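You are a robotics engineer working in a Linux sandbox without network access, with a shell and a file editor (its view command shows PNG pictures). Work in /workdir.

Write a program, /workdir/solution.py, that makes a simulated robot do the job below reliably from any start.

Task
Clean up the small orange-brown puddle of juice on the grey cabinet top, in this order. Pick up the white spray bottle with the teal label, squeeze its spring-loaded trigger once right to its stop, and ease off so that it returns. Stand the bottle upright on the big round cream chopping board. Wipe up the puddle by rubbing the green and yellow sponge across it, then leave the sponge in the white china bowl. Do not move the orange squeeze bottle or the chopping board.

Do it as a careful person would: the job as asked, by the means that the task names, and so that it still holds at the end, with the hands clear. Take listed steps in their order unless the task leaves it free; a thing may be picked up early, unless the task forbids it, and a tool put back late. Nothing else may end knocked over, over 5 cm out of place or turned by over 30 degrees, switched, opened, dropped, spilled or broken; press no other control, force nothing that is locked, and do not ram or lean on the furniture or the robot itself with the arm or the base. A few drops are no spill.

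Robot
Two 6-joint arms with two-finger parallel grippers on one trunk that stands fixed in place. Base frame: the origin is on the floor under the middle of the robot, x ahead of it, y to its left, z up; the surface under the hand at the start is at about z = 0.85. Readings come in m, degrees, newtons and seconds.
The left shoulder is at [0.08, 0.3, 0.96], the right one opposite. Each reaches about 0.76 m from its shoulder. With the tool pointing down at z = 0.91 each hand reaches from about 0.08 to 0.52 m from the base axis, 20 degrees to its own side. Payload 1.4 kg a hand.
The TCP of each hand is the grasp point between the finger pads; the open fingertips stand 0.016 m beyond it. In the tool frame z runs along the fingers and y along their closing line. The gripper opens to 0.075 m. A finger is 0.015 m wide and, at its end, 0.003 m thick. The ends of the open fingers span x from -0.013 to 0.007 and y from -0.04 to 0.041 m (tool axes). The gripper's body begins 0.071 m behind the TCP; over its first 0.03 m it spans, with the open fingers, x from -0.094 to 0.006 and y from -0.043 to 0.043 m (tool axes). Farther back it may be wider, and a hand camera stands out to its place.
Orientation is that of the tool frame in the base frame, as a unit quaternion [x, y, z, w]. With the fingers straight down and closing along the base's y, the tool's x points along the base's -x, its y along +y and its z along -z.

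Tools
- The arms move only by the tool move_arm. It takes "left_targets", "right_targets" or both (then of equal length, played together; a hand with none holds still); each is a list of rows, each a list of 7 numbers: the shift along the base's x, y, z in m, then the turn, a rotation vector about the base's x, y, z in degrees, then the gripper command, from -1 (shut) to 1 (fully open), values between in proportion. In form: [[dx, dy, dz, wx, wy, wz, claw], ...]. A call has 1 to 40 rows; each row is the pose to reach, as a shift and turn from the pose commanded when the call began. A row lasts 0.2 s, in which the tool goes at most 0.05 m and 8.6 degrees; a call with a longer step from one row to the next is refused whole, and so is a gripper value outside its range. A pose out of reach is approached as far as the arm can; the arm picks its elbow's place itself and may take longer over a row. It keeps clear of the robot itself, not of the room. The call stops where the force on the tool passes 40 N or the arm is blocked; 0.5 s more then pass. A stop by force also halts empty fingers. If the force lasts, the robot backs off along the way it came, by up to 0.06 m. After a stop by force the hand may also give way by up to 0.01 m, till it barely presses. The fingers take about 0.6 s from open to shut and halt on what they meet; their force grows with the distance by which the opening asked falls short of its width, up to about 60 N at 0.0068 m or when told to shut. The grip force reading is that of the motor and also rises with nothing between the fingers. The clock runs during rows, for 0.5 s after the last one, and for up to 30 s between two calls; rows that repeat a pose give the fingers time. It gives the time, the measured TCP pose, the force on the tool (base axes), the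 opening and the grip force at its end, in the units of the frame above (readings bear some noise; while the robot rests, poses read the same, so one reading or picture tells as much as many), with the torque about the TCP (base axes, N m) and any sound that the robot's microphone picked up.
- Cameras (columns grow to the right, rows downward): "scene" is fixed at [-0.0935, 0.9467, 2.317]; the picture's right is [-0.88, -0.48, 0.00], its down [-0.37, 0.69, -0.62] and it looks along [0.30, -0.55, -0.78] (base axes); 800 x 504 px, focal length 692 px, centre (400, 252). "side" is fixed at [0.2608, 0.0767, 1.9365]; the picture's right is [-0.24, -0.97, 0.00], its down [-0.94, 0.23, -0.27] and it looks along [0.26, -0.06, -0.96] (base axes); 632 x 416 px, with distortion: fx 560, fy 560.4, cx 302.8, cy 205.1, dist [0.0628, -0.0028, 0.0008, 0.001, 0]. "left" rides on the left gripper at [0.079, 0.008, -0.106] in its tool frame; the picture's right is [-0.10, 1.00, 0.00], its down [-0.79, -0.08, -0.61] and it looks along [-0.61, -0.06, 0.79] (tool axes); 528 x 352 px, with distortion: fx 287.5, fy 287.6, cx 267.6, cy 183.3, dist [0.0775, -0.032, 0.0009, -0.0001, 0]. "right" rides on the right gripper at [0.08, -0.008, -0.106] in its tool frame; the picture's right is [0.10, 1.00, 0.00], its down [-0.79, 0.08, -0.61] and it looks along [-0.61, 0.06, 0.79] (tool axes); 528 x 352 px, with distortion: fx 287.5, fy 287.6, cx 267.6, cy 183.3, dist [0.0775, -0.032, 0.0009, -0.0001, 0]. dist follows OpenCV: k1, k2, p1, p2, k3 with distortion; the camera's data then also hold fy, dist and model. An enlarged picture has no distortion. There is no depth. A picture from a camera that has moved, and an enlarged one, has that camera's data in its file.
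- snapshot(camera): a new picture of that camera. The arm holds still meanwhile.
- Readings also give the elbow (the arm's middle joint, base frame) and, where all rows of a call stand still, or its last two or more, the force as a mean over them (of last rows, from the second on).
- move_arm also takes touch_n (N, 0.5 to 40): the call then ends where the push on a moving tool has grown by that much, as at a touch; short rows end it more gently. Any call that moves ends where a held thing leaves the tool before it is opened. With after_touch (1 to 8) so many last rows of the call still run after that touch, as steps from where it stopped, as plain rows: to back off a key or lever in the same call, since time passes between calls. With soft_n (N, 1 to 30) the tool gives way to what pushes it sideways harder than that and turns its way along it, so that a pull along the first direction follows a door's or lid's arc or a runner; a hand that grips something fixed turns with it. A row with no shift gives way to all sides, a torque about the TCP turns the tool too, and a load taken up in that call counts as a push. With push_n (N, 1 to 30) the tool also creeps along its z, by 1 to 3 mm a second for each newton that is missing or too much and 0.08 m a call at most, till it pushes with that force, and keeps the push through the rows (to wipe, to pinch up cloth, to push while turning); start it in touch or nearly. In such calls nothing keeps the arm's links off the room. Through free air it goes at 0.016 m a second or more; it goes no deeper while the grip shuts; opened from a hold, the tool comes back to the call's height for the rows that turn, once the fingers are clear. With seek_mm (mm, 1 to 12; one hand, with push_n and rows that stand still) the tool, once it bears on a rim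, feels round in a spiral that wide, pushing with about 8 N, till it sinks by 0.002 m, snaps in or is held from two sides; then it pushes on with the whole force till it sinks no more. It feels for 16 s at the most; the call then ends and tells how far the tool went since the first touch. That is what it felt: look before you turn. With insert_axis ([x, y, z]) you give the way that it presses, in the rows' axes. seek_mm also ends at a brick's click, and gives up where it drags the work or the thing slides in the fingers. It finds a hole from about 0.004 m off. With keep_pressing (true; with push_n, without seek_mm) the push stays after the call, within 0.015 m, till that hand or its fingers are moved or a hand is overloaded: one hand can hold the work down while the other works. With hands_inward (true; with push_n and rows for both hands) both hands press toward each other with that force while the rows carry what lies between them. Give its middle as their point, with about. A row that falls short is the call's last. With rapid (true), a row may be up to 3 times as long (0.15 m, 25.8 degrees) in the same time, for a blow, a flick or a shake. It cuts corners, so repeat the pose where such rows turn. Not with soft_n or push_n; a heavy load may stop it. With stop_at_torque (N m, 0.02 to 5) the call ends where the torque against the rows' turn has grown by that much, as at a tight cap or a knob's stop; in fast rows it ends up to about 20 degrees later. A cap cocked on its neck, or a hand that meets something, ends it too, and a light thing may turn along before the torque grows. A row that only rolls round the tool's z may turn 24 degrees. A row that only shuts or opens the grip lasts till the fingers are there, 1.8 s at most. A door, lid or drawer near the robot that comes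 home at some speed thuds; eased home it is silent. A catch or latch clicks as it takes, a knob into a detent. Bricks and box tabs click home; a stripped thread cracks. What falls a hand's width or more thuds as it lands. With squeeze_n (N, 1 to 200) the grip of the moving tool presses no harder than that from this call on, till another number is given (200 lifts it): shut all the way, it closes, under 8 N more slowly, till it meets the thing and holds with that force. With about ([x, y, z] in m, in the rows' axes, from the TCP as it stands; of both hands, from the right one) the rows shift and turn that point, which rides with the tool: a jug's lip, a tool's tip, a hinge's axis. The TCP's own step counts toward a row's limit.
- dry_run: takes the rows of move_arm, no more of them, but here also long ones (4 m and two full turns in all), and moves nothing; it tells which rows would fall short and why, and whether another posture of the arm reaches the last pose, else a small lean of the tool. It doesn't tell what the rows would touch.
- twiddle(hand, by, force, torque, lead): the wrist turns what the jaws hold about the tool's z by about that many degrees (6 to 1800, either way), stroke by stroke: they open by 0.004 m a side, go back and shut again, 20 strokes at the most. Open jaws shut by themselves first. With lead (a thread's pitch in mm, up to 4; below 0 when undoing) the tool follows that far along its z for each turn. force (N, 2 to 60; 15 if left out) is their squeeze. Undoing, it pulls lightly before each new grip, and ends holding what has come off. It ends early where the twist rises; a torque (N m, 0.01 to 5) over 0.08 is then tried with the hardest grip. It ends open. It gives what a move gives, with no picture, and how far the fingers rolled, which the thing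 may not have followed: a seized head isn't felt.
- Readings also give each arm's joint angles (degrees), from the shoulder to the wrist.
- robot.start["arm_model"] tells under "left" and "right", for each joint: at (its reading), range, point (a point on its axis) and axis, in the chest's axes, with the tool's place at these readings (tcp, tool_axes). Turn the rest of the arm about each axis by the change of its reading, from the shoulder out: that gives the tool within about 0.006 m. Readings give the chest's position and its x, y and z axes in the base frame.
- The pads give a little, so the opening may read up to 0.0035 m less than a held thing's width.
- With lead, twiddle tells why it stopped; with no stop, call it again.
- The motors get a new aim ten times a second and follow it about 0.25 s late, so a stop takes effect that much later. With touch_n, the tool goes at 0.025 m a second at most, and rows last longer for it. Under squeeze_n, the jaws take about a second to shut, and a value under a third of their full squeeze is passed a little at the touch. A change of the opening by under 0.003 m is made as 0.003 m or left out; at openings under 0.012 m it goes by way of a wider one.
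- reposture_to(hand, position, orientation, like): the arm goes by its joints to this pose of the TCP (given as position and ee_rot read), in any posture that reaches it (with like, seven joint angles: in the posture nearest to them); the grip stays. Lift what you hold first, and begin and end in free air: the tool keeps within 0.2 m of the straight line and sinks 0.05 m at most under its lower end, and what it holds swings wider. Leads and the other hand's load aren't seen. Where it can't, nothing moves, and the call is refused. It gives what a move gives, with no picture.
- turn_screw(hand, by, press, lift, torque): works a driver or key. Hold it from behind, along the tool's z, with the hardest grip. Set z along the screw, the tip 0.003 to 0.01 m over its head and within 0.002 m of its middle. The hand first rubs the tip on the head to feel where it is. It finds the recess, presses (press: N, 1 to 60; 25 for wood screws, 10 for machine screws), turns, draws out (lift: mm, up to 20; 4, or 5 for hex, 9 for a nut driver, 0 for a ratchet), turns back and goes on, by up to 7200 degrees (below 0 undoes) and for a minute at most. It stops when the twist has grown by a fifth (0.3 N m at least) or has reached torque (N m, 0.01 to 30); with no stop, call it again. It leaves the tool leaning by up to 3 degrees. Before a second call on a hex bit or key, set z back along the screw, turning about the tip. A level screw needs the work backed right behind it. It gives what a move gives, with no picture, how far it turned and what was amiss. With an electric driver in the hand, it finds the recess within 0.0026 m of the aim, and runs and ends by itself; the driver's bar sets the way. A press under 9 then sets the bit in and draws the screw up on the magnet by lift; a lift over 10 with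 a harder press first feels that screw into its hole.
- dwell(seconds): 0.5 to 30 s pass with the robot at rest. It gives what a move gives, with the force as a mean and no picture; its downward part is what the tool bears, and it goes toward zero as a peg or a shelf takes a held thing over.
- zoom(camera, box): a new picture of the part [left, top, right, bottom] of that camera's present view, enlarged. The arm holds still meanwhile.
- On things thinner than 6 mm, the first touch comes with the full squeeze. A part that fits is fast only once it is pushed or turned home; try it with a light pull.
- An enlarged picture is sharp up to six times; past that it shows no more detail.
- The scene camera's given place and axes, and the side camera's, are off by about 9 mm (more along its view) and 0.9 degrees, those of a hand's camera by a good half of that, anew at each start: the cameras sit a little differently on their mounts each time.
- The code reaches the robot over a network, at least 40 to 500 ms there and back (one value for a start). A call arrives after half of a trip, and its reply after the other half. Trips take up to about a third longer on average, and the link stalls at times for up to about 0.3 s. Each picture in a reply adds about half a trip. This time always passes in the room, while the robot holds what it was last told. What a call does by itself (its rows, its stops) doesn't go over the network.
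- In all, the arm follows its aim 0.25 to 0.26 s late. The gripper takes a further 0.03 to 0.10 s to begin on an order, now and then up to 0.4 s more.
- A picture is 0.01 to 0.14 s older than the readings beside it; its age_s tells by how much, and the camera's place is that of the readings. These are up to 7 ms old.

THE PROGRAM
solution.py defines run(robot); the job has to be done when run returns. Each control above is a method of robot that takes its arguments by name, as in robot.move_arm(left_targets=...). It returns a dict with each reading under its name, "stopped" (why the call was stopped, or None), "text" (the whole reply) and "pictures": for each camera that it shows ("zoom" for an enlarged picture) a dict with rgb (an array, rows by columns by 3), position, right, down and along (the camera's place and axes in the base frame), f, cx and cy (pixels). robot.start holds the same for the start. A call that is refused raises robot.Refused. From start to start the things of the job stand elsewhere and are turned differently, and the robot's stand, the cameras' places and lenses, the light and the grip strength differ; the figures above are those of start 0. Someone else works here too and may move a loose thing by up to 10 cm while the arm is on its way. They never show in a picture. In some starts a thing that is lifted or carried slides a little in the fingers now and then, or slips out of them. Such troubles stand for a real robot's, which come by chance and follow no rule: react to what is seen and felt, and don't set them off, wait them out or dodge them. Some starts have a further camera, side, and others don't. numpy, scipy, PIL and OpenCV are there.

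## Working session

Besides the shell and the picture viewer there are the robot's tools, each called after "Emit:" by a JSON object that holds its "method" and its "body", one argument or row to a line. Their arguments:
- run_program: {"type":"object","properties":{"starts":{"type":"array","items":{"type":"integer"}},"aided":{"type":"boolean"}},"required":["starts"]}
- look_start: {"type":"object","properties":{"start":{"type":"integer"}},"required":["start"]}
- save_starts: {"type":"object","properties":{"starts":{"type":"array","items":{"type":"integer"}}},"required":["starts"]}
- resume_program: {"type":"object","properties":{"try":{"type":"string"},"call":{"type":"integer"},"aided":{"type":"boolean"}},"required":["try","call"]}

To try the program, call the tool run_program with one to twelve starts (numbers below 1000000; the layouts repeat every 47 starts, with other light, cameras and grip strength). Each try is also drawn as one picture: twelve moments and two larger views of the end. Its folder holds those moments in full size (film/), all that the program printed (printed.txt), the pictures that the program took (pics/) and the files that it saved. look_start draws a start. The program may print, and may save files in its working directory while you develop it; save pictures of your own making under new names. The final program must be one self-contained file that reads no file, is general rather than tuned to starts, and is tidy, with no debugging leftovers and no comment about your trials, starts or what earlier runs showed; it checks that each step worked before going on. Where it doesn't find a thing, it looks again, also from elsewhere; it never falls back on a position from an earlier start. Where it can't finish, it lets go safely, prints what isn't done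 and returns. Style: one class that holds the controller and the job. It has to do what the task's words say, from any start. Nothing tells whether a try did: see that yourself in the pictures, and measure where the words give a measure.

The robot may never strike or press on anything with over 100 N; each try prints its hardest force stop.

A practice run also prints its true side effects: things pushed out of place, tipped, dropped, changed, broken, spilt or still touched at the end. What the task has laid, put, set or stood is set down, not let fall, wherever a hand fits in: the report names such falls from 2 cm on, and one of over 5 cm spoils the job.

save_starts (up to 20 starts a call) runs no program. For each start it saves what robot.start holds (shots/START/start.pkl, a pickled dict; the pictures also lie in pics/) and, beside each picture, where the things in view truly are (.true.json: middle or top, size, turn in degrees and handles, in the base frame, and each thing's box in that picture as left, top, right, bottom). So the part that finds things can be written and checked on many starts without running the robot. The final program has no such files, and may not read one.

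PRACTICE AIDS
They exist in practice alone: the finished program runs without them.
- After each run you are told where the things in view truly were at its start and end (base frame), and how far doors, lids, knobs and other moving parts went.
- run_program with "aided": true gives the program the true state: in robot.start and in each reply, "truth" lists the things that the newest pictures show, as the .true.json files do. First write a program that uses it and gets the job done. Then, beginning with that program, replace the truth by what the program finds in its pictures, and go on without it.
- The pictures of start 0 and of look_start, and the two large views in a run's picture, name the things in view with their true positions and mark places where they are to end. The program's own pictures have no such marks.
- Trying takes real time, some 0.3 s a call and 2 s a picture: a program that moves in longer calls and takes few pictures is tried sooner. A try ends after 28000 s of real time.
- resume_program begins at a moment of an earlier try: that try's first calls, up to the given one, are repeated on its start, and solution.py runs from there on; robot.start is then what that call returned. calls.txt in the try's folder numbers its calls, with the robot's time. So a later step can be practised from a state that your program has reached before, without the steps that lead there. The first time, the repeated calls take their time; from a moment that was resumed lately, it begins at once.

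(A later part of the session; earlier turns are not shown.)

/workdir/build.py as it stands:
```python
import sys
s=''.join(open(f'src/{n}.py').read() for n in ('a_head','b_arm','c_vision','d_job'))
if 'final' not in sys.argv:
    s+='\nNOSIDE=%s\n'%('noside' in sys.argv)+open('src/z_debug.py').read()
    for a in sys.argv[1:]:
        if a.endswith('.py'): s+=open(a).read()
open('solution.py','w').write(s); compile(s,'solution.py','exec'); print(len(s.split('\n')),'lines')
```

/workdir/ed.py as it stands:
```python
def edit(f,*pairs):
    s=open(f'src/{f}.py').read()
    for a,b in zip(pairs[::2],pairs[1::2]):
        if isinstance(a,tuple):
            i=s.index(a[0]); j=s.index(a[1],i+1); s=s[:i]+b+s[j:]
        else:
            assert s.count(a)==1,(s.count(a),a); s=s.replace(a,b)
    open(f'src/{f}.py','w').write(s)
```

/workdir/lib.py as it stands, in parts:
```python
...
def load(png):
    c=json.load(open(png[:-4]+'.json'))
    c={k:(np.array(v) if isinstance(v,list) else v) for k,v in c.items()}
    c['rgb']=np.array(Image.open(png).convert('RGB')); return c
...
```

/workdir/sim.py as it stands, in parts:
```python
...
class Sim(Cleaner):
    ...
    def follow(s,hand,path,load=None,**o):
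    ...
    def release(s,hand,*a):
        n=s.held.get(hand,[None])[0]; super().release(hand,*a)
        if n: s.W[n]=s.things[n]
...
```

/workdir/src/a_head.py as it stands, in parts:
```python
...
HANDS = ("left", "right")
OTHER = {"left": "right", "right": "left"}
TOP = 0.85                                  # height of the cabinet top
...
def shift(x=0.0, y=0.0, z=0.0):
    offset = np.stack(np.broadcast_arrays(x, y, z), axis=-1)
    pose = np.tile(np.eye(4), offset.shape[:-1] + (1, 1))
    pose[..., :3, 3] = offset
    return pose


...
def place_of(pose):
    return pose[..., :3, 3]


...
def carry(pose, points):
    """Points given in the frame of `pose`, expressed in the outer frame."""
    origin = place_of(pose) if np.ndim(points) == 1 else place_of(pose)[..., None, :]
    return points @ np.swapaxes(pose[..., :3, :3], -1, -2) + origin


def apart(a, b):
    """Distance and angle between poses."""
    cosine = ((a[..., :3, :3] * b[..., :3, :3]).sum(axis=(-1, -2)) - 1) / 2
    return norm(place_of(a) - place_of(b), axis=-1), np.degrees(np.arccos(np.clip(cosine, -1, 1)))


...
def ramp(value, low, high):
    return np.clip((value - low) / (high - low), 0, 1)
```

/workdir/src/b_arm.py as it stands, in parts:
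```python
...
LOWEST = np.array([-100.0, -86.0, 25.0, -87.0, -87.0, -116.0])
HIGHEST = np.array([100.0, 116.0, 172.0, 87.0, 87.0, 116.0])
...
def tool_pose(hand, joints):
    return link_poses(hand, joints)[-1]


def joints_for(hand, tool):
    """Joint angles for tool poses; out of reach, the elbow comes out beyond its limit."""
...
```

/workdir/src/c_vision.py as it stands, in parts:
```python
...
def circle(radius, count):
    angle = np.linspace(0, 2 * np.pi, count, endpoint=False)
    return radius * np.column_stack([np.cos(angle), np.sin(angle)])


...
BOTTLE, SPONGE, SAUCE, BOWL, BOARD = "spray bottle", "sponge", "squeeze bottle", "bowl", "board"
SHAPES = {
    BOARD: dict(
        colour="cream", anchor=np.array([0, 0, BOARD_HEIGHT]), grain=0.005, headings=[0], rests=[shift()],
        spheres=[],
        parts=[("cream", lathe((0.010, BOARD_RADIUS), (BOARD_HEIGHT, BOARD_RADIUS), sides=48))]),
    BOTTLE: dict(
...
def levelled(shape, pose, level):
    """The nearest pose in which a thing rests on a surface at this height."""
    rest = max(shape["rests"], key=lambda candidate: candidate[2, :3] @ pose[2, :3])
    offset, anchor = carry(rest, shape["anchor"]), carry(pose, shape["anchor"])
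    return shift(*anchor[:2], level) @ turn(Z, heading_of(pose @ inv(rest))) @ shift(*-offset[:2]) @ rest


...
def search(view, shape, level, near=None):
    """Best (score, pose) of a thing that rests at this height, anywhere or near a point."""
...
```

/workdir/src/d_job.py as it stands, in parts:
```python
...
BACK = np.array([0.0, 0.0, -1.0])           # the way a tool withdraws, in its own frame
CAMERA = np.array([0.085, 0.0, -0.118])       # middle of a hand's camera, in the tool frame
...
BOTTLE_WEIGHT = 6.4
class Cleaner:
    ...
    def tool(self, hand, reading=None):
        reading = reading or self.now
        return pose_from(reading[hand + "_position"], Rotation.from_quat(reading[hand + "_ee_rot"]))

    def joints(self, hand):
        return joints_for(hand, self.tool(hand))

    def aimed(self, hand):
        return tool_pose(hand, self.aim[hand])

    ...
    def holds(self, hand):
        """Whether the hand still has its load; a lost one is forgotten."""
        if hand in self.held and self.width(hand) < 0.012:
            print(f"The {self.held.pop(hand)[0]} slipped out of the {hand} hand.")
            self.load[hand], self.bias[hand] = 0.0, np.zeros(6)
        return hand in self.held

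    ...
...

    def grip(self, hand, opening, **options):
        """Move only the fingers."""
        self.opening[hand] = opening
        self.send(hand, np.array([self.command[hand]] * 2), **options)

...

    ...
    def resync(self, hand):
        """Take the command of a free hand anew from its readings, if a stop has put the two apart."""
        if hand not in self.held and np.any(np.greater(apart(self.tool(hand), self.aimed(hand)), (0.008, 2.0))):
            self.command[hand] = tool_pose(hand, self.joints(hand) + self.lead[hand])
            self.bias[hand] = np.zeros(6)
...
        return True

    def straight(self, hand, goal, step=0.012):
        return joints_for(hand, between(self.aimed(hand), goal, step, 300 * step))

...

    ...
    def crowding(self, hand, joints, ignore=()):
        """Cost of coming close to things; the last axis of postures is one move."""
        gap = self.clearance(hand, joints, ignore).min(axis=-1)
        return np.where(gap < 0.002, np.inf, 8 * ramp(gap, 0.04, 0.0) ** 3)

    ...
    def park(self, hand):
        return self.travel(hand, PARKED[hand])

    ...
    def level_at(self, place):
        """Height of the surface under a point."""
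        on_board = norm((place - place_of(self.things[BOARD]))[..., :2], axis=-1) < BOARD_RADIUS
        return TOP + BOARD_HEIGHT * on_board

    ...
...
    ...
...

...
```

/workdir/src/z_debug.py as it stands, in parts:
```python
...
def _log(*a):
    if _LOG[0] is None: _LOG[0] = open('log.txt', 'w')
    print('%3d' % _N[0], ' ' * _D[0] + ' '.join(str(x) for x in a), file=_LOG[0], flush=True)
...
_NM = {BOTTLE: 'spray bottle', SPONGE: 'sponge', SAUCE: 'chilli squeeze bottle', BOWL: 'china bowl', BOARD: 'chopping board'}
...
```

```bash
cd /workdir && cat > e1.py <<'E'
from ed import edit
edit('a_head','from itertools import product\n','import re\nfrom itertools import product\n',
 'from scipy.spatial.transform','from scipy.spatial import ConvexHull\nfrom scipy.spatial.transform')
edit('d_job',
 'CARRY_HEIGHT = 0.045 ','CARRY_HEIGHT = 0.055 ',
 ('        self.command[hand] = poses[-1]\n','    def follow('),
'''        short = re.search(r"out of reach.*?row (\\d+)", self.now["text"])
        self.command[hand] = poses[int(short[1]) - 1 if short else -1]
        if self.now["stopped"]:
            self.command = {hand: self.tool(hand), OTHER[hand]: resting}
        if self.now["stopped"] or short and len(poses) > 2:
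            self.aim[hand] = self.joints(hand)
        return self.holds(hand) == had_load and not self.now["stopped"] and not short

''',
 ('    def follow(','        leads = []'),
'''    def follow(self, hand, path, load=None, during=(0, 1)):
        """Play postures with sag and friction fed forward; false if the move was cut short.

        The force that the hand bears changes to `load` during the given share of the way.
        """
        path = np.clip(path, LOWEST - (0, 0, 3, 0, 0, 0), HIGHEST)
        share = np.arange(1, len(path) + 1) / len(path)
        loads = np.interp(share, during, (self.load[hand], self.load[hand] if load is None else load))
''',
 'np.array(poses[first:first + 40]), **options) for','np.array(poses[first:first + 40])) for',
 ('    def stay(','    def grip('),'''    def stay(self, hand, rows=2, load=None):
        return self.follow(hand, [self.aim[hand]] * rows, load)

''',
 ('    def settle(','    def resync('),'''    def trim(self, hand):
        """Let the next commands make up for a part of the present error."""
        self.bias[hand] = np.clip(self.bias[hand] + 0.5 * (self.aim[hand] - self.joints(hand)), -2.5, 2.5)

    def settle(self, hand, tolerance):
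        """Trim the command until the tool is read where it is meant to be."""
        for _ in range(3):
            if apart(self.tool(hand), self.aimed(hand))[0] < tolerance:
                break
            self.trim(hand)
            if not self.stay(hand):
                return False
        return True

''',
 '            return self.stay(hand, 2)\n','            return self.stay(hand)\n',
 '''    def line(self, hand, goal, step=0.012, **options):
        return self.follow(hand, self.straight(hand, goal, step), **options)
''','''    def line(self, hand, goal, step=0.012):
        return self.follow(hand, self.straight(hand, goal, step))
''',
 '''            cost = steps * (1 + 30 * ramp(gap, 0.045, 0.0) ** 2 + 1e4 * np.maximum(needed - gap, 0))
''','''            cost = steps * (1 + 30 * ramp(gap, 0.045, 0.0) ** 2 + 1e4 * np.maximum(needed - gap, 0))
            if hand in self.held:
                cost += steps * 10 * (1 - self.support(place_of(tool_pose(hand, joints))))
''',
 ('        if self.line(hand, shift(z=0.01) @','        return hand\n'),
'''        rises = np.r_[np.linspace(0.002, 0.01, 6), np.linspace(0.015, rise, 6)]
        if self.follow(hand, joints_for(hand, shift(z=rises) @ self.aimed(hand)), BOTTLE_WEIGHT, (0, 0.5)):
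            self.trim(hand)
''',
 '''        return self.follow(hand, path) and self.settle(hand, 0.006)
''','''        return len(path) == 1 or self.follow(hand, path)
''',
 ('    def footing(','        from_rim ='),'''    def support(self, places):
        """How surely the top is under points, judged by the things that stand on it: from 0 to 1."""
        known = [place_of(self.things[name])[:2] for name in (SPONGE, SAUCE, BOWL)]
        known += [place_of(self.things[BOARD])[:2] + circle(0.1, 12), self.puddle[:, :2]]
        sides = ConvexHull(np.vstack(known)).equations
        return ramp((places[..., :2] @ sides[:, :2].T + sides[:, 2]).max(axis=-1), 0.04, 0.0)

    def footing(self, places):
        """How surely there is flat, dry support under points: from 0 to 1."""
        board = place_of(self.things[BOARD])
''',
 'return ramp(inside, -0.04, 0.0) * ramp(from_rim','return self.support(places) * ramp(from_rim',
 ('            drop = pose[Z, 3] - self.level_at(place_of(pose))\n','        return None\n\n    def stand_on_board'),
'''            self.lower(hand)
            return True
''',
 '''    # ------------------------------------------------------------ the spray bottle
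''','''    def lower(self, hand):
        """Set the load down on the surface under it, let that take the weight and leave it."""
        name, in_tool = self.held[hand]
        pose = self.aimed(hand) @ in_tool
        drop = pose[Z, 3] - levelled(SHAPES[name], pose, self.level_at(place_of(pose)))[Z, 3]
        drops = np.minimum(np.linspace(0, 2, 17)[1:], 1) * drop
        self.bias[hand] = np.zeros(6)
        self.follow(hand, joints_for(hand, shift(z=-drops) @ self.aimed(hand)), 0.0, (0.5, 1))
        self.release(hand, BACK, 0.1)

    # ------------------------------------------------------------ the spray bottle
''',
 ('                name, in_tool = self.held[hand]\n                pose = self.aimed(hand) @ in_tool\n','        for hand in HANDS:\n            self.park(hand)\n\n    def work'),
 '                self.lower(hand)\n',
 'self.stay(hand, 2, load=-force)','self.stay(hand, load=-force)',
 'self.stay(hand, 2, load=0.0)','self.stay(hand, load=0.0)',
 '''        cost += 1 - self.footing(place_of(tool_pose(hand, joints))) + 5 * dz
''','''        places = place_of(tool_pose(hand, joints))
        cost += 5 * dz - self.footing(places) - 10 * self.support(places)
''',
 "self.crowding(hand, joints[order], (BOWL, \"top\")) + 6 * ramp(gap, 0.006, -0.01)",
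 "self.crowding(hand, joints[order], (BOWL, \"top\")) + 8 * ramp(gap, 0.016, -0.01) ** 2\n        cost[order] += 3 * ramp(carry(tools[order], CAMERA)[:, Z], TOP + 0.04, TOP + 0.015)",
 'HEAD = shift(','CAMERA = np.array([0.085, 0.0, -0.118])       # middle of a hand\'s camera, in the tool frame\nHEAD = shift(')
edit('z_debug',
 """            if n == 'move_arm':""","""            for h, (nm, it) in _C[0].held.items():
                for t in o.get('truth', []) if n != 'move_arm' else []:
                    if t['name'] == _NM[nm]: _log('INTOOL', nm, np.round(1000 * carry(inv(_C[0].tool(h) @ it), np.array(t['centre']))), 'z', t['centre'][2], 'tilt', t.get('tilt'))
            if n == 'move_arm':""")
E
python e1.py && python build.py && (python sim.py q 0:45 > v/s1.txt & python sim.py q 45:90 > v/s2.txt; wait); cat v/s1.txt v/s2.txt | cut -c1-320
```

```text
1551 lines
0  PB (3.6) (2.7) gap 0.027 squ@PB off 0.35 0s FAIL Traceback (most recent call last):
  File "/workdir/sim.py", line 71, in <module>
    try: s.work()
         ~~~~~~^^
  File "<string>", line 831, in work
  File "<string>", line 637, in do_bottle
  File "/workdir/sim.py", line 60, in w
    r=f(s,*a,**k)
  File "<string>", line 520, in pick_bottle
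TypeError: Sim.follow() takes from 3 to 4 positional arguments but 5 were given

1  PB (inf) (0.1) gap 0.157 squ@PB off 0.27 0s FAIL Traceback (most recent call last):
  File "/workdir/sim.py", line 71, in <module>
    try: s.work()
         ~~~~~~^^
  File "<string>", line 831, in work
  File "<string>", line 637, in do_bottle
  File "/workdir/sim.py", line 60, in w
    r=f(s,*a,**k)
  File "<string>", line 520, in pick_bottle
TypeError: Sim.follow() takes from 3 to 4 positional arguments but 5 were given

2  PB (1.8) (2.3) gap 0.227 squ@PB off 0.27 0s FAIL Traceback (most recent call last):
  File "/workdir/sim.py", line 71, in <module>
    try: s.work()
         ~~~~~~^^
  File "<string>", line 831, in work
  File "<string>", line 637, in do_bottle
  File "/workdir/sim.py", line 60, in w
    r=f(s,*a,**k)
  File "<string>", line 520, in pick_bottle
TypeError: Sim.follow() takes from 3 to 4 positional arguments but 5 were given

3  PB (4.6) (2.7) gap 0.041 squ@PB off 0.28 0s FAIL Traceback (most recent call last):
  File "/workdir/sim.py", line 71, in <module>
    try: s.work()
         ~~~~~~^^
  File "<string>", line 831, in work
  File "<string>", line 637, in do_bottle
  File "/workdir/sim.py", line 60, in w
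    r=f(s,*a,**k)
  File "<string>", line 520, in pick_bottle
TypeError: Sim.follow() takes from 3 to 4 positional arguments but 5 were given

4  PB (4.5) (1.0) gap 0.159 squ@PB off 0.31 0s FAIL Traceback (most recent call last):
  File "/workdir/sim.py", line 71, in <module>
    try: s.work()
         ~~~~~~^^
  File "<string>", line 831, in work
  File "<string>", line 637, in do_bottle
  File "/workdir/sim.py", line 60, in w
    r=f(s,*a,**k)
  File "<string>", line 520, in pick_bottle
TypeError: Sim.follow() takes from 3 to 4 positional arguments but 5 were given

5  PB (5.4) (0.8) gap 0.146 squ@PB off 0.25 0s FAIL Traceback (most recent call last):
  File "/workdir/sim.py", line 71, in <module>
    try: s.work()
         ~~~~~~^^
  File "<string>", line 831, in work
  File "<string>", line 637, in do_bottle
  File "/workdir/sim.py", line 60, in w
    r=f(s,*a,**k)
  File "<string>", line 520, in pick_bottle
TypeError: Sim.follow() takes from 3 to 4 positional arguments but 5 were given

6  PB (4.3) (1.1) gap 0.149 squ@PB off 0.31 0s FAIL Traceback (most recent call last):
  File "/workdir/sim.py", line 71, in <module>
    try: s.work()
         ~~~~~~^^
  File "<string>", line 831, in work
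  File "<string>", line 637, in do_bottle
  File "/workdir/sim.py", line 60, in w
    r=f(s,*a,**k)
  File "<string>", line 520, in pick_bottle
TypeError: Sim.follow() takes from 3 to 4 positional arguments but 5 were given

7  PB (inf) (0.7) gap 0.175 bow@PB off 0.30 0s FAIL Traceback (most recent call last):
  File "/workdir/sim.py", line 71, in <module>
    try: s.work()
         ~~~~~~^^
  File "<string>", line 831, in work
  File "<string>", line 637, in do_bottle
  File "/workdir/sim.py", line 60, in w
    r=f(s,*a,**k)
  File "<string>", line 520, in pick_bottle
TypeError: Sim.follow() takes from 3 to 4 positional arguments but 5 were given

8  PB (9.9) (0.3) gap 0.064 squ@PB off 0.26 0s FAIL Traceback (most recent call last):
  File "/workdir/sim.py", line 71, in <module>
    try: s.work()
         ~~~~~~^^
  File "<string>", line 831, in work
  File "<string>", line 637, in do_bottle
  File "/workdir/sim.py", line 60, in w
    r=f(s,*a,**k)
  File "<string>", line 520, in pick_bottle
TypeError: Sim.follow() takes from 3 to 4 positional arguments but 5 were given

9  PB (1.0) (0.8) gap 0.096 squ@PB off 0.29 0s FAIL Traceback (most recent call last):
  File "/workdir/sim.py", line 71, in <module>
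    try: s.work()
         ~~~~~~^^
  File "<string>", line 831, in work
  File "<string>", line 637, in do_bottle
  File "/workdir/sim.py", line 60, in w
    r=f(s,*a,**k)
  File "<string>", line 520, in pick_bottle
TypeError: Sim.follow() takes from 3 to 4 positional arguments but 5 were given

10  PB (1.6) (2.9) gap 0.204 squ@PB off 0.30 0s FAIL Traceback (most recent call last):
  File "/workdir/sim.py", line 71, in <module>
    try: s.work()
         ~~~~~~^^
  File "<string>", line 831, in work
  File "<string>", line 637, in do_bottle
  File "/workdir/sim.py", line 60, in w
    r=f(s,*a,**k)
  File "<string>", line 520, in pick_bottle
TypeError: Sim.follow() takes from 3 to 4 positional arguments but 5 were given

11  PB (1.0) (0.0) gap 0.155 bow@PB off 0.30 0s FAIL Traceback (most recent call last):
  File "/workdir/sim.py", line 71, in <module>
    try: s.work()
         ~~~~~~^^
  File "<string>", line 831, in work
  File "<string>", line 637, in do_bottle
  File "/workdir/sim.py", line 60, in w
    r=f(s,*a,**k)
  File "<string>", line 520, in pick_bottle
TypeError: Sim.follow() takes from 3 to 4 positional arguments but 5 were given

12  PB (3.2) (0.2) gap 0.135 squ@PB off 0.31 0s FAIL Traceback (most recent call last):
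  File "/workdir/sim.py", line 71, in <module>
    try: s.work()
         ~~~~~~^^
  File "<string>", line 831, in work
  File "<string>", line 637, in do_bottle
  File "/workdir/sim.py", line 60, in w
    r=f(s,*a,**k)
  File "<string>", line 520, in pick_bottle
TypeError: Sim.follow() takes from 3 to 4 positional arguments but 5 were given

13  PB (2.5) (0.6) gap 0.130 squ@PB off 0.28 0s FAIL Traceback (most recent call last):
  File "/workdir/sim.py", line 71, in <module>
    try: s.work()
         ~~~~~~^^
  File "<string>", line 831, in work
  File "<string>", line 637, in do_bottle
  File "/workdir/sim.py", line 60, in w
    r=f(s,*a,**k)
  File "<string>", line 520, in pick_bottle
TypeError: Sim.follow() takes from 3 to 4 positional arguments but 5 were given

14  PB (3.7) (1.3) gap 0.087 squ@PB off 0.31 0s FAIL Traceback (most recent call last):
  File "/workdir/sim.py", line 71, in <module>
    try: s.work()
         ~~~~~~^^
  File "<string>", line 831, in work
  File "<string>", line 637, in do_bottle
  File "/workdir/sim.py", line 60, in w
    r=f(s,*a,**k)
  File "<string>", line 520, in pick_bottle
TypeError: Sim.follow() takes from 3 to 4 positional arguments but 5 were given

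15  PB (6.4) (0.7) gap 0.035 squ@PB off 0.30 0s FAIL Traceback (most recent call last):
  File "/workdir/sim.py", line 71, in <module>
    try: s.work()
         ~~~~~~^^
  File "<string>", line 831, in work
  File "<string>", line 637, in do_bottle
  File "/workdir/sim.py", line 60, in w
    r=f(s,*a,**k)
  File "<string>", line 520, in pick_bottle
TypeError: Sim.follow() takes from 3 to 4 positional arguments but 5 were given

16  PB (0.8) (0.0) gap 0.187 squ@PB off 0.28 0s FAIL Traceback (most recent call last):
  File "/workdir/sim.py", line 71, in <module>
    try: s.work()
         ~~~~~~^^
  File "<string>", line 831, in work
  File "<string>", line 637, in do_bottle
  File "/workdir/sim.py", line 60, in w
    r=f(s,*a,**k)
  File "<string>", line 520, in pick_bottle
TypeError: Sim.follow() takes from 3 to 4 positional arguments but 5 were given

17  PB (3.2) (3.2) gap 0.236 bow@PB off 0.32 0s FAIL Traceback (most recent call last):
  File "/workdir/sim.py", line 71, in <module>
    try: s.work()
         ~~~~~~^^
  File "<string>", line 831, in work
  File "<string>", line 637, in do_bottle
  File "/workdir/sim.py", line 60, in w
    r=f(s,*a,**k)
  File "<string>", line 520, in pick_bottle
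TypeError: Sim.follow() takes from 3 to 4 positional arguments but 5 were given

18  PB (inf) (2.1) gap 0.039 squ@PB off 0.30 0s FAIL Traceback (most recent call last):
  File "/workdir/sim.py", line 71, in <module>
    try: s.work()
         ~~~~~~^^
  File "<string>", line 831, in work
  File "<string>", line 637, in do_bottle
  File "/workdir/sim.py", line 60, in w
    r=f(s,*a,**k)
  File "<string>", line 520, in pick_bottle
TypeError: Sim.follow() takes from 3 to 4 positional arguments but 5 were given

19  PB (4.1) (3.9) gap 0.122 squ@PB off 0.27 0s FAIL Traceback (most recent call last):
  File "/workdir/sim.py", line 71, in <module>
    try: s.work()
         ~~~~~~^^
  File "<string>", line 831, in work
  File "<string>", line 637, in do_bottle
  File "/workdir/sim.py", line 60, in w
    r=f(s,*a,**k)
  File "<string>", line 520, in pick_bottle
TypeError: Sim.follow() takes from 3 to 4 positional arguments but 5 were given

20  PB (1.0) (2.2) gap 0.239 bow@PB off 0.33 0s FAIL Traceback (most recent call last):
  File "/workdir/sim.py", line 71, in <module>
    try: s.work()
         ~~~~~~^^
  File "<string>", line 831, in work
  File "<string>", line 637, in do_bottle
  File "/workdir/sim.py", line 60, in w
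    r=f(s,*a,**k)
  File "<string>", line 520, in pick_bottle
TypeError: Sim.follow() takes from 3 to 4 positional arguments but 5 were given

21  PB (2.2) (1.2) gap 0.148 squ@PB off 0.32 0s FAIL Traceback (most recent call last):
  File "/workdir/sim.py", line 71, in <module>
    try: s.work()
         ~~~~~~^^
  File "<string>", line 831, in work
  File "<string>", line 637, in do_bottle
  File "/workdir/sim.py", line 60, in w
    r=f(s,*a,**k)
  File "<string>", line 520, in pick_bottle
TypeError: Sim.follow() takes from 3 to 4 positional arguments but 5 were given

22  PB (2.9) (2.5) gap 0.026 squ@PB off 0.29 0s FAIL Traceback (most recent call last):
  File "/workdir/sim.py", line 71, in <module>
    try: s.work()
         ~~~~~~^^
  File "<string>", line 831, in work
  File "<string>", line 637, in do_bottle
  File "/workdir/sim.py", line 60, in w
    r=f(s,*a,**k)
  File "<string>", line 520, in pick_bottle
TypeError: Sim.follow() takes from 3 to 4 positional arguments but 5 were given

23  PB (1.8) (1.1) gap 0.040 squ@PB off 0.31 0s FAIL Traceback (most recent call last):
  File "/workdir/sim.py", line 71, in <module>
    try: s.work()
         ~~~~~~^^
  File "<string>", line 831, in work
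  File "<string>", line 637, in do_bottle
  File "/workdir/sim.py", line 60, in w
    r=f(s,*a,**k)
  File "<string>", line 520, in pick_bottle
TypeError: Sim.follow() takes from 3 to 4 positional arguments but 5 were given

24  PB (2.3) (0.2) gap 0.185 squ@PB off 0.30 0s FAIL Traceback (most recent call last):
  File "/workdir/sim.py", line 71, in <module>
    try: s.work()
         ~~~~~~^^
  File "<string>", line 831, in work
  File "<string>", line 637, in do_bottle
  File "/workdir/sim.py", line 60, in w
    r=f(s,*a,**k)
  File "<string>", line 520, in pick_bottle
TypeError: Sim.follow() takes from 3 to 4 positional arguments but 5 were given

25  PB (3.4) (6.3) gap 0.190 bow@PB off 0.34 0s FAIL Traceback (most recent call last):
  File "/workdir/sim.py", line 71, in <module>
    try: s.work()
         ~~~~~~^^
  File "<string>", line 831, in work
  File "<string>", line 637, in do_bottle
  File "/workdir/sim.py", line 60, in w
    r=f(s,*a,**k)
  File "<string>", line 520, in pick_bottle
TypeError: Sim.follow() takes from 3 to 4 positional arguments but 5 were given

26  PB (4.9) (0.9) gap 0.039 squ@PB off 0.29 0s FAIL Traceback (most recent call last):
  File "/workdir/sim.py", line 71, in <module>
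    try: s.work()
         ~~~~~~^^
  File "<string>", line 831, in work
  File "<string>", line 637, in do_bottle
  File "/workdir/sim.py", line 60, in w
    r=f(s,*a,**k)
  File "<string>", line 520, in pick_bottle
TypeError: Sim.follow() takes from 3 to 4 positional arguments but 5 were given

27  PB (0.2) (1.3) gap 0.259 bow@PB off 0.23 0s FAIL Traceback (most recent call last):
  File "/workdir/sim.py", line 71, in <module>
    try: s.work()
         ~~~~~~^^
  File "<string>", line 831, in work
  File "<string>", line 637, in do_bottle
  File "/workdir/sim.py", line 60, in w
    r=f(s,*a,**k)
  File "<string>", line 520, in pick_bottle
TypeError: Sim.follow() takes from 3 to 4 positional arguments but 5 were given

28  PB (0.9) (0.5) gap 0.139 squ@PB off 0.28 0s FAIL Traceback (most recent call last):
  File "/workdir/sim.py", line 71, in <module>
    try: s.work()
         ~~~~~~^^
  File "<string>", line 831, in work
  File "<string>", line 637, in do_bottle
  File "/workdir/sim.py", line 60, in w
    r=f(s,*a,**k)
  File "<string>", line 520, in pick_bottle
TypeError: Sim.follow() takes from 3 to 4 positional arguments but 5 were given

29  PB (8.4) (0.7) gap 0.028 squ@PB off 0.31 0s FAIL Traceback (most recent call last):
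  File "/workdir/sim.py", line 71, in <module>
    try: s.work()
         ~~~~~~^^
  File "<string>", line 831, in work
  File "<string>", line 637, in do_bottle
  File "/workdir/sim.py", line 60, in w
    r=f(s,*a,**k)
  File "<string>", line 520, in pick_bottle
TypeError: Sim.follow() takes from 3 to 4 positional arguments but 5 were given

30 spray bottle [ 0.56 -0.08] PB (1.3) (2.2) gap 0.228 bow@PB off 0.33 0s FAIL Traceback (most recent call last):
  File "/workdir/sim.py", line 71, in <module>
    try: s.work()
         ~~~~~~^^
  File "<string>", line 831, in work
  File "<string>", line 637, in do_bottle
  File "/workdir/sim.py", line 60, in w
    r=f(s,*a,**k)
  File "<string>", line 520, in pick_bottle
TypeError: Sim.follow() takes from 3 to 4 positional arguments but 5 were given

31 bowl [ 0.78 -0.33] PB (inf) (0.1) gap 0.157 squ@PB off 0.27 0s FAIL Traceback (most recent call last):
  File "/workdir/sim.py", line 71, in <module>
    try: s.work()
         ~~~~~~^^
  File "<string>", line 831, in work
  File "<string>", line 637, in do_bottle
  File "/workdir/sim.py", line 60, in w
    r=f(s,*a,**k)
  File "<string>", line 520, in pick_bottle
TypeError: Sim.follow() takes from 3 to 4 positional arguments but 5 were given

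32 sponge [ 0.43 -0.29] PB (1.8) (2.3) gap 0.227 squ@PB off 0.27 0s FAIL Traceback (most recent call last):
  File "/workdir/sim.py", line 71, in <module>
    try: s.work()
         ~~~~~~^^
  File "<string>", line 831, in work
  File "<string>", line 637, in do_bottle
  File "/workdir/sim.py", line 60, in w
    r=f(s,*a,**k)
  File "<string>", line 520, in pick_bottle
TypeError: Sim.follow() takes from 3 to 4 positional arguments but 5 were given

33 sponge [ 0.52 -0.23] PB (4.6) (2.7) gap 0.041 squ@PB off 0.28 0s FAIL Traceback (most recent call last):
  File "/workdir/sim.py", line 71, in <module>
    try: s.work()
         ~~~~~~^^
  File "<string>", line 831, in work
  File "<string>", line 637, in do_bottle
  File "/workdir/sim.py", line 60, in w
    r=f(s,*a,**k)
  File "<string>", line 520, in pick_bottle
TypeError: Sim.follow() takes from 3 to 4 positional arguments but 5 were given

34 spray bottle [ 0.74 -0.08] PB (inf) (1.4) gap 0.113 squ@PB off 0.36 0s FAIL Traceback (most recent call last):
  File "/workdir/sim.py", line 71, in <module>
    try: s.work()
         ~~~~~~^^
< truncated lines 380-620 >
...try: s.work()
         ~~~~~~^^
  File "<string>", line 831, in work
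  File "<string>", line 637, in do_bottle
  File "/workdir/sim.py", line 60, in w
    r=f(s,*a,**k)
  File "<string>", line 520, in pick_bottle
TypeError: Sim.follow() takes from 3 to 4 positional arguments but 5 were given

57 sponge [ 0.48 -0.23] PB (0.2) (1.3) gap 0.259 bow@PB off 0.23 0s FAIL Traceback (most recent call last):
  File "/workdir/sim.py", line 71, in <module>
    try: s.work()
         ~~~~~~^^
  File "<string>", line 831, in work
  File "<string>", line 637, in do_bottle
  File "/workdir/sim.py", line 60, in w
    r=f(s,*a,**k)
  File "<string>", line 520, in pick_bottle
TypeError: Sim.follow() takes from 3 to 4 positional arguments but 5 were given

58 bowl [ 0.74 -0.29] PB (0.9) (0.5) gap 0.139 squ@PB off 0.28 0s FAIL Traceback (most recent call last):
  File "/workdir/sim.py", line 71, in <module>
    try: s.work()
         ~~~~~~^^
  File "<string>", line 831, in work
  File "<string>", line 637, in do_bottle
  File "/workdir/sim.py", line 60, in w
    r=f(s,*a,**k)
  File "<string>", line 520, in pick_bottle
TypeError: Sim.follow() takes from 3 to 4 positional arguments but 5 were given

59 spray bottle [ 0.66 -0.16] PB (inf) (1.1) gap 0.028 squ@PB off 0.36 0s FAIL Traceback (most recent call last):
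  File "/workdir/sim.py", line 71, in <module>
    try: s.work()
         ~~~~~~^^
  File "<string>", line 831, in work
  File "<string>", line 637, in do_bottle
  File "/workdir/sim.py", line 60, in w
    r=f(s,*a,**k)
  File "<string>", line 520, in pick_bottle
TypeError: Sim.follow() takes from 3 to 4 positional arguments but 5 were given

60 spray bottle [ 0.64 -0.09] PB (2.9) (5.3) gap 0.197 bow@PB off 0.35 0s FAIL Traceback (most recent call last):
  File "/workdir/sim.py", line 71, in <module>
    try: s.work()
         ~~~~~~^^
  File "<string>", line 831, in work
  File "<string>", line 637, in do_bottle
  File "/workdir/sim.py", line 60, in w
    r=f(s,*a,**k)
  File "<string>", line 520, in pick_bottle
TypeError: Sim.follow() takes from 3 to 4 positional arguments but 5 were given

61 sponge [ 0.6  -0.24] PB (inf) (0.1) gap 0.157 squ@PB off 0.27 0s FAIL Traceback (most recent call last):
  File "/workdir/sim.py", line 71, in <module>
    try: s.work()
         ~~~~~~^^
  File "<string>", line 831, in work
  File "<string>", line 637, in do_bottle
  File "/workdir/sim.py", line 60, in w
    r=f(s,*a,**k)
  File "<string>", line 520, in pick_bottle
TypeError: Sim.follow() takes from 3 to 4 positional arguments but 5 were given

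62 sponge [ 0.54 -0.26] PB (1.8) (2.3) gap 0.227 squ@PB off 0.27 0s FAIL Traceback (most recent call last):
  File "/workdir/sim.py", line 71, in <module>
    try: s.work()
         ~~~~~~^^
  File "<string>", line 831, in work
  File "<string>", line 637, in do_bottle
  File "/workdir/sim.py", line 60, in w
    r=f(s,*a,**k)
  File "<string>", line 520, in pick_bottle
TypeError: Sim.follow() takes from 3 to 4 positional arguments but 5 were given

63 bowl [ 0.74 -0.31] PB (4.6) (2.8) gap 0.041 squ@PB off 0.28 0s FAIL Traceback (most recent call last):
  File "/workdir/sim.py", line 71, in <module>
    try: s.work()
         ~~~~~~^^
  File "<string>", line 831, in work
  File "<string>", line 637, in do_bottle
  File "/workdir/sim.py", line 60, in w
    r=f(s,*a,**k)
  File "<string>", line 520, in pick_bottle
TypeError: Sim.follow() takes from 3 to 4 positional arguments but 5 were given

64 spray bottle [ 0.73 -0.01] PB (4.4) (2.5) gap 0.161 squ@PB off 0.28 0s FAIL Traceback (most recent call last):
  File "/workdir/sim.py", line 71, in <module>
    try: s.work()
         ~~~~~~^^
  File "<string>", line 831, in work
  File "<string>", line 637, in do_bottle
  File "/workdir/sim.py", line 60, in w
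    r=f(s,*a,**k)
  File "<string>", line 520, in pick_bottle
TypeError: Sim.follow() takes from 3 to 4 positional arguments but 5 were given

65 spray bottle [ 0.75 -0.09] PB (inf) (2.3) gap 0.138 squ@PB off 0.29 0s FAIL Traceback (most recent call last):
  File "/workdir/sim.py", line 71, in <module>
    try: s.work()
         ~~~~~~^^
  File "<string>", line 831, in work
  File "<string>", line 637, in do_bottle
  File "/workdir/sim.py", line 60, in w
    r=f(s,*a,**k)
  File "<string>", line 520, in pick_bottle
TypeError: Sim.follow() takes from 3 to 4 positional arguments but 5 were given

66 spray bottle [ 0.73 -0.01] PB (4.5) (2.8) gap 0.154 bow@PB off 0.25 0s FAIL Traceback (most recent call last):
  File "/workdir/sim.py", line 71, in <module>
    try: s.work()
         ~~~~~~^^
  File "<string>", line 831, in work
  File "<string>", line 637, in do_bottle
  File "/workdir/sim.py", line 60, in w
    r=f(s,*a,**k)
  File "<string>", line 520, in pick_bottle
TypeError: Sim.follow() takes from 3 to 4 positional arguments but 5 were given

67 spray bottle [ 0.75 -0.09] PB (inf) (2.7) gap 0.175 bow@PB off 0.26 0s FAIL Traceback (most recent call last):
  File "/workdir/sim.py", line 71, in <module>
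    try: s.work()
         ~~~~~~^^
  File "<string>", line 831, in work
  File "<string>", line 637, in do_bottle
  File "/workdir/sim.py", line 60, in w
    r=f(s,*a,**k)
  File "<string>", line 520, in pick_bottle
TypeError: Sim.follow() takes from 3 to 4 positional arguments but 5 were given

68 bowl [ 0.64 -0.35] PB (9.9) (0.3) gap 0.064 squ@PB off 0.26 0s FAIL Traceback (most recent call last):
  File "/workdir/sim.py", line 71, in <module>
    try: s.work()
         ~~~~~~^^
  File "<string>", line 831, in work
  File "<string>", line 637, in do_bottle
  File "/workdir/sim.py", line 60, in w
    r=f(s,*a,**k)
  File "<string>", line 520, in pick_bottle
TypeError: Sim.follow() takes from 3 to 4 positional arguments but 5 were given

69 spray bottle [ 0.71 -0.06] PB (7.9) (1.0) gap 0.089 squ@PB off 0.29 0s FAIL Traceback (most recent call last):
  File "/workdir/sim.py", line 71, in <module>
    try: s.work()
         ~~~~~~^^
  File "<string>", line 831, in work
  File "<string>", line 637, in do_bottle
  File "/workdir/sim.py", line 60, in w
    r=f(s,*a,**k)
  File "<string>", line 520, in pick_bottle
TypeError: Sim.follow() takes from 3 to 4 positional arguments but 5 were given

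70 spray bottle [ 0.68 -0.07] PB (5.5) (2.2) gap 0.058 squ@PB off 0.36 0s FAIL Traceback (most recent call last):
  File "/workdir/sim.py", line 71, in <module>
    try: s.work()
         ~~~~~~^^
  File "<string>", line 831, in work
  File "<string>", line 637, in do_bottle
  File "/workdir/sim.py", line 60, in w
    r=f(s,*a,**k)
  File "<string>", line 520, in pick_bottle
TypeError: Sim.follow() takes from 3 to 4 positional arguments but 5 were given

71 sponge [ 0.43 -0.19] PB (1.0) (0.0) gap 0.155 bow@PB off 0.30 0s FAIL Traceback (most recent call last):
  File "/workdir/sim.py", line 71, in <module>
    try: s.work()
         ~~~~~~^^
  File "<string>", line 831, in work
  File "<string>", line 637, in do_bottle
  File "/workdir/sim.py", line 60, in w
    r=f(s,*a,**k)
  File "<string>", line 520, in pick_bottle
TypeError: Sim.follow() takes from 3 to 4 positional arguments but 5 were given

72 sponge [ 0.58 -0.24] PB (3.2) (0.2) gap 0.135 squ@PB off 0.31 0s FAIL Traceback (most recent call last):
  File "/workdir/sim.py", line 71, in <module>
    try: s.work()
         ~~~~~~^^
  File "<string>", line 831, in work
  File "<string>", line 637, in do_bottle
  File "/workdir/sim.py", line 60, in w
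    r=f(s,*a,**k)
  File "<string>", line 520, in pick_bottle
TypeError: Sim.follow() takes from 3 to 4 positional arguments but 5 were given

73 bowl [ 0.68 -0.28] PB (2.5) (0.6) gap 0.130 squ@PB off 0.28 0s FAIL Traceback (most recent call last):
  File "/workdir/sim.py", line 71, in <module>
    try: s.work()
         ~~~~~~^^
  File "<string>", line 831, in work
  File "<string>", line 637, in do_bottle
  File "/workdir/sim.py", line 60, in w
    r=f(s,*a,**k)
  File "<string>", line 520, in pick_bottle
TypeError: Sim.follow() takes from 3 to 4 positional arguments but 5 were given

74 spray bottle [ 0.77 -0.07] PB (inf) (5.5) gap 0.050 squ@PB off 0.35 0s FAIL Traceback (most recent call last):
  File "/workdir/sim.py", line 71, in <module>
    try: s.work()
         ~~~~~~^^
  File "<string>", line 831, in work
  File "<string>", line 637, in do_bottle
  File "/workdir/sim.py", line 60, in w
    r=f(s,*a,**k)
  File "<string>", line 520, in pick_bottle
TypeError: Sim.follow() takes from 3 to 4 positional arguments but 5 were given

75 spray bottle [ 0.7  -0.02] PB (8.0) (1.0) gap 0.064 squ@PB off 0.24 0s FAIL Traceback (most recent call last):
  File "/workdir/sim.py", line 71, in <module>
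    try: s.work()
         ~~~~~~^^
  File "<string>", line 831, in work
  File "<string>", line 637, in do_bottle
  File "/workdir/sim.py", line 60, in w
    r=f(s,*a,**k)
  File "<string>", line 520, in pick_bottle
TypeError: Sim.follow() takes from 3 to 4 positional arguments but 5 were given

76 sponge [ 0.52 -0.26] PB (0.8) (0.0) gap 0.187 squ@PB off 0.28 0s FAIL Traceback (most recent call last):
  File "/workdir/sim.py", line 71, in <module>
    try: s.work()
         ~~~~~~^^
  File "<string>", line 831, in work
  File "<string>", line 637, in do_bottle
  File "/workdir/sim.py", line 60, in w
    r=f(s,*a,**k)
  File "<string>", line 520, in pick_bottle
TypeError: Sim.follow() takes from 3 to 4 positional arguments but 5 were given

77 spray bottle [ 0.6  -0.14] PB (1.6) (5.1) gap 0.235 squ@PB off 0.35 0s FAIL Traceback (most recent call last):
  File "/workdir/sim.py", line 71, in <module>
    try: s.work()
         ~~~~~~^^
  File "<string>", line 831, in work
  File "<string>", line 637, in do_bottle
  File "/workdir/sim.py", line 60, in w
    r=f(s,*a,**k)
  File "<string>", line 520, in pick_bottle
TypeError: Sim.follow() takes from 3 to 4 positional arguments but 5 were given

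78 bowl [ 0.77 -0.31] PB (inf) (2.1) gap 0.039 squ@PB off 0.30 0s FAIL Traceback (most recent call last):
  File "/workdir/sim.py", line 71, in <module>
    try: s.work()
         ~~~~~~^^
  File "<string>", line 831, in work
  File "<string>", line 637, in do_bottle
  File "/workdir/sim.py", line 60, in w
    r=f(s,*a,**k)
  File "<string>", line 520, in pick_bottle
TypeError: Sim.follow() takes from 3 to 4 positional arguments but 5 were given

79 spray bottle [ 0.78 -0.03] PB (inf) (inf) gap 1.000  off 0.26 0s FAIL Stopping: the spray bottle is out of reach
80 sponge [ 0.53 -0.24] PB (1.0) (2.2) gap 0.239 bow@PB off 0.33 0s FAIL Traceback (most recent call last):
  File "/workdir/sim.py", line 71, in <module>
    try: s.work()
         ~~~~~~^^
  File "<string>", line 831, in work
  File "<string>", line 637, in do_bottle
  File "/workdir/sim.py", line 60, in w
    r=f(s,*a,**k)
  File "<string>", line 520, in pick_bottle
TypeError: Sim.follow() takes from 3 to 4 positional arguments but 5 were given

81 sponge [ 0.49 -0.17] PB (2.2) (1.2) gap 0.148 squ@PB off 0.32 0s FAIL Traceback (most recent call last):
  File "/workdir/sim.py", line 71, in <module>
    try: s.work()
         ~~~~~~^^
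  File "<string>", line 831, in work
  File "<string>", line 637, in do_bottle
  File "/workdir/sim.py", line 60, in w
    r=f(s,*a,**k)
  File "<string>", line 520, in pick_bottle
TypeError: Sim.follow() takes from 3 to 4 positional arguments but 5 were given

82 spray bottle [ 0.66 -0.12] PB (3.9) (4.0) gap 0.185 bow@PB off 0.33 0s FAIL Traceback (most recent call last):
  File "/workdir/sim.py", line 71, in <module>
    try: s.work()
         ~~~~~~^^
  File "<string>", line 831, in work
  File "<string>", line 637, in do_bottle
  File "/workdir/sim.py", line 60, in w
    r=f(s,*a,**k)
  File "<string>", line 520, in pick_bottle
TypeError: Sim.follow() takes from 3 to 4 positional arguments but 5 were given

83 spray bottle [ 0.65 -0.11] PB (8.1) (1.2) gap 0.033 squ@PB off 0.30 0s FAIL Traceback (most recent call last):
  File "/workdir/sim.py", line 71, in <module>
    try: s.work()
         ~~~~~~^^
  File "<string>", line 831, in work
  File "<string>", line 637, in do_bottle
  File "/workdir/sim.py", line 60, in w
    r=f(s,*a,**k)
  File "<string>", line 520, in pick_bottle
TypeError: Sim.follow() takes from 3 to 4 positional arguments but 5 were given

84 sponge [ 0.51 -0.22] PB (2.3) (0.2) gap 0.185 squ@PB off 0.30 0s FAIL Traceback (most recent call last):
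  File "/workdir/sim.py", line 71, in <module>
    try: s.work()
         ~~~~~~^^
  File "<string>", line 831, in work
  File "<string>", line 637, in do_bottle
  File "/workdir/sim.py", line 60, in w
    r=f(s,*a,**k)
  File "<string>", line 520, in pick_bottle
TypeError: Sim.follow() takes from 3 to 4 positional arguments but 5 were given

85 spray bottle [ 0.6  -0.07] PB (0.5) (4.1) gap 0.215 bow@PB off 0.34 0s FAIL Traceback (most recent call last):
  File "/workdir/sim.py", line 71, in <module>
    try: s.work()
         ~~~~~~^^
  File "<string>", line 831, in work
  File "<string>", line 637, in do_bottle
  File "/workdir/sim.py", line 60, in w
    r=f(s,*a,**k)
  File "<string>", line 520, in pick_bottle
TypeError: Sim.follow() takes from 3 to 4 positional arguments but 5 were given

86 spray bottle [ 0.58 -0.02] PB (0.8) (0.9) gap 0.187 squ@PB off 0.26 0s FAIL Traceback (most recent call last):
  File "/workdir/sim.py", line 71, in <module>
    try: s.work()
         ~~~~~~^^
  File "<string>", line 831, in work
  File "<string>", line 637, in do_bottle
  File "/workdir/sim.py", line 60, in w
    r=f(s,*a,**k)
  File "<string>", line 520, in pick_bottle
TypeError: Sim.follow() takes from 3 to 4 positional arguments but 5 were given

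87 spray bottle [ 0.67 -0.02] PB (0.8) (1.1) gap 0.212 bow@PB off 0.28 0s FAIL Traceback (most recent call last):
  File "/workdir/sim.py", line 71, in <module>
    try: s.work()
         ~~~~~~^^
  File "<string>", line 831, in work
  File "<string>", line 637, in do_bottle
  File "/workdir/sim.py", line 60, in w
    r=f(s,*a,**k)
  File "<string>", line 520, in pick_bottle
TypeError: Sim.follow() takes from 3 to 4 positional arguments but 5 were given

88 spray bottle [ 0.66 -0.04] PB (0.6) (1.7) gap 0.227 bow@PB off 0.24 0s FAIL Traceback (most recent call last):
  File "/workdir/sim.py", line 71, in <module>
    try: s.work()
         ~~~~~~^^
  File "<string>", line 831, in work
  File "<string>", line 637, in do_bottle
  File "/workdir/sim.py", line 60, in w
    r=f(s,*a,**k)
  File "<string>", line 520, in pick_bottle
TypeError: Sim.follow() takes from 3 to 4 positional arguments but 5 were given

89 bowl [ 0.64 -0.35] PB (8.4) (0.7) gap 0.028 squ@PB off 0.31 0s FAIL Traceback (most recent call last):
  File "/workdir/sim.py", line 71, in <module>
    try: s.work()
         ~~~~~~^^
  File "<string>", line 831, in work
  File "<string>", line 637, in do_bottle
  File "/workdir/sim.py", line 60, in w
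    r=f(s,*a,**k)
  File "<string>", line 520, in pick_bottle
TypeError: Sim.follow() takes from 3 to 4 positional arguments but 5 were given
```

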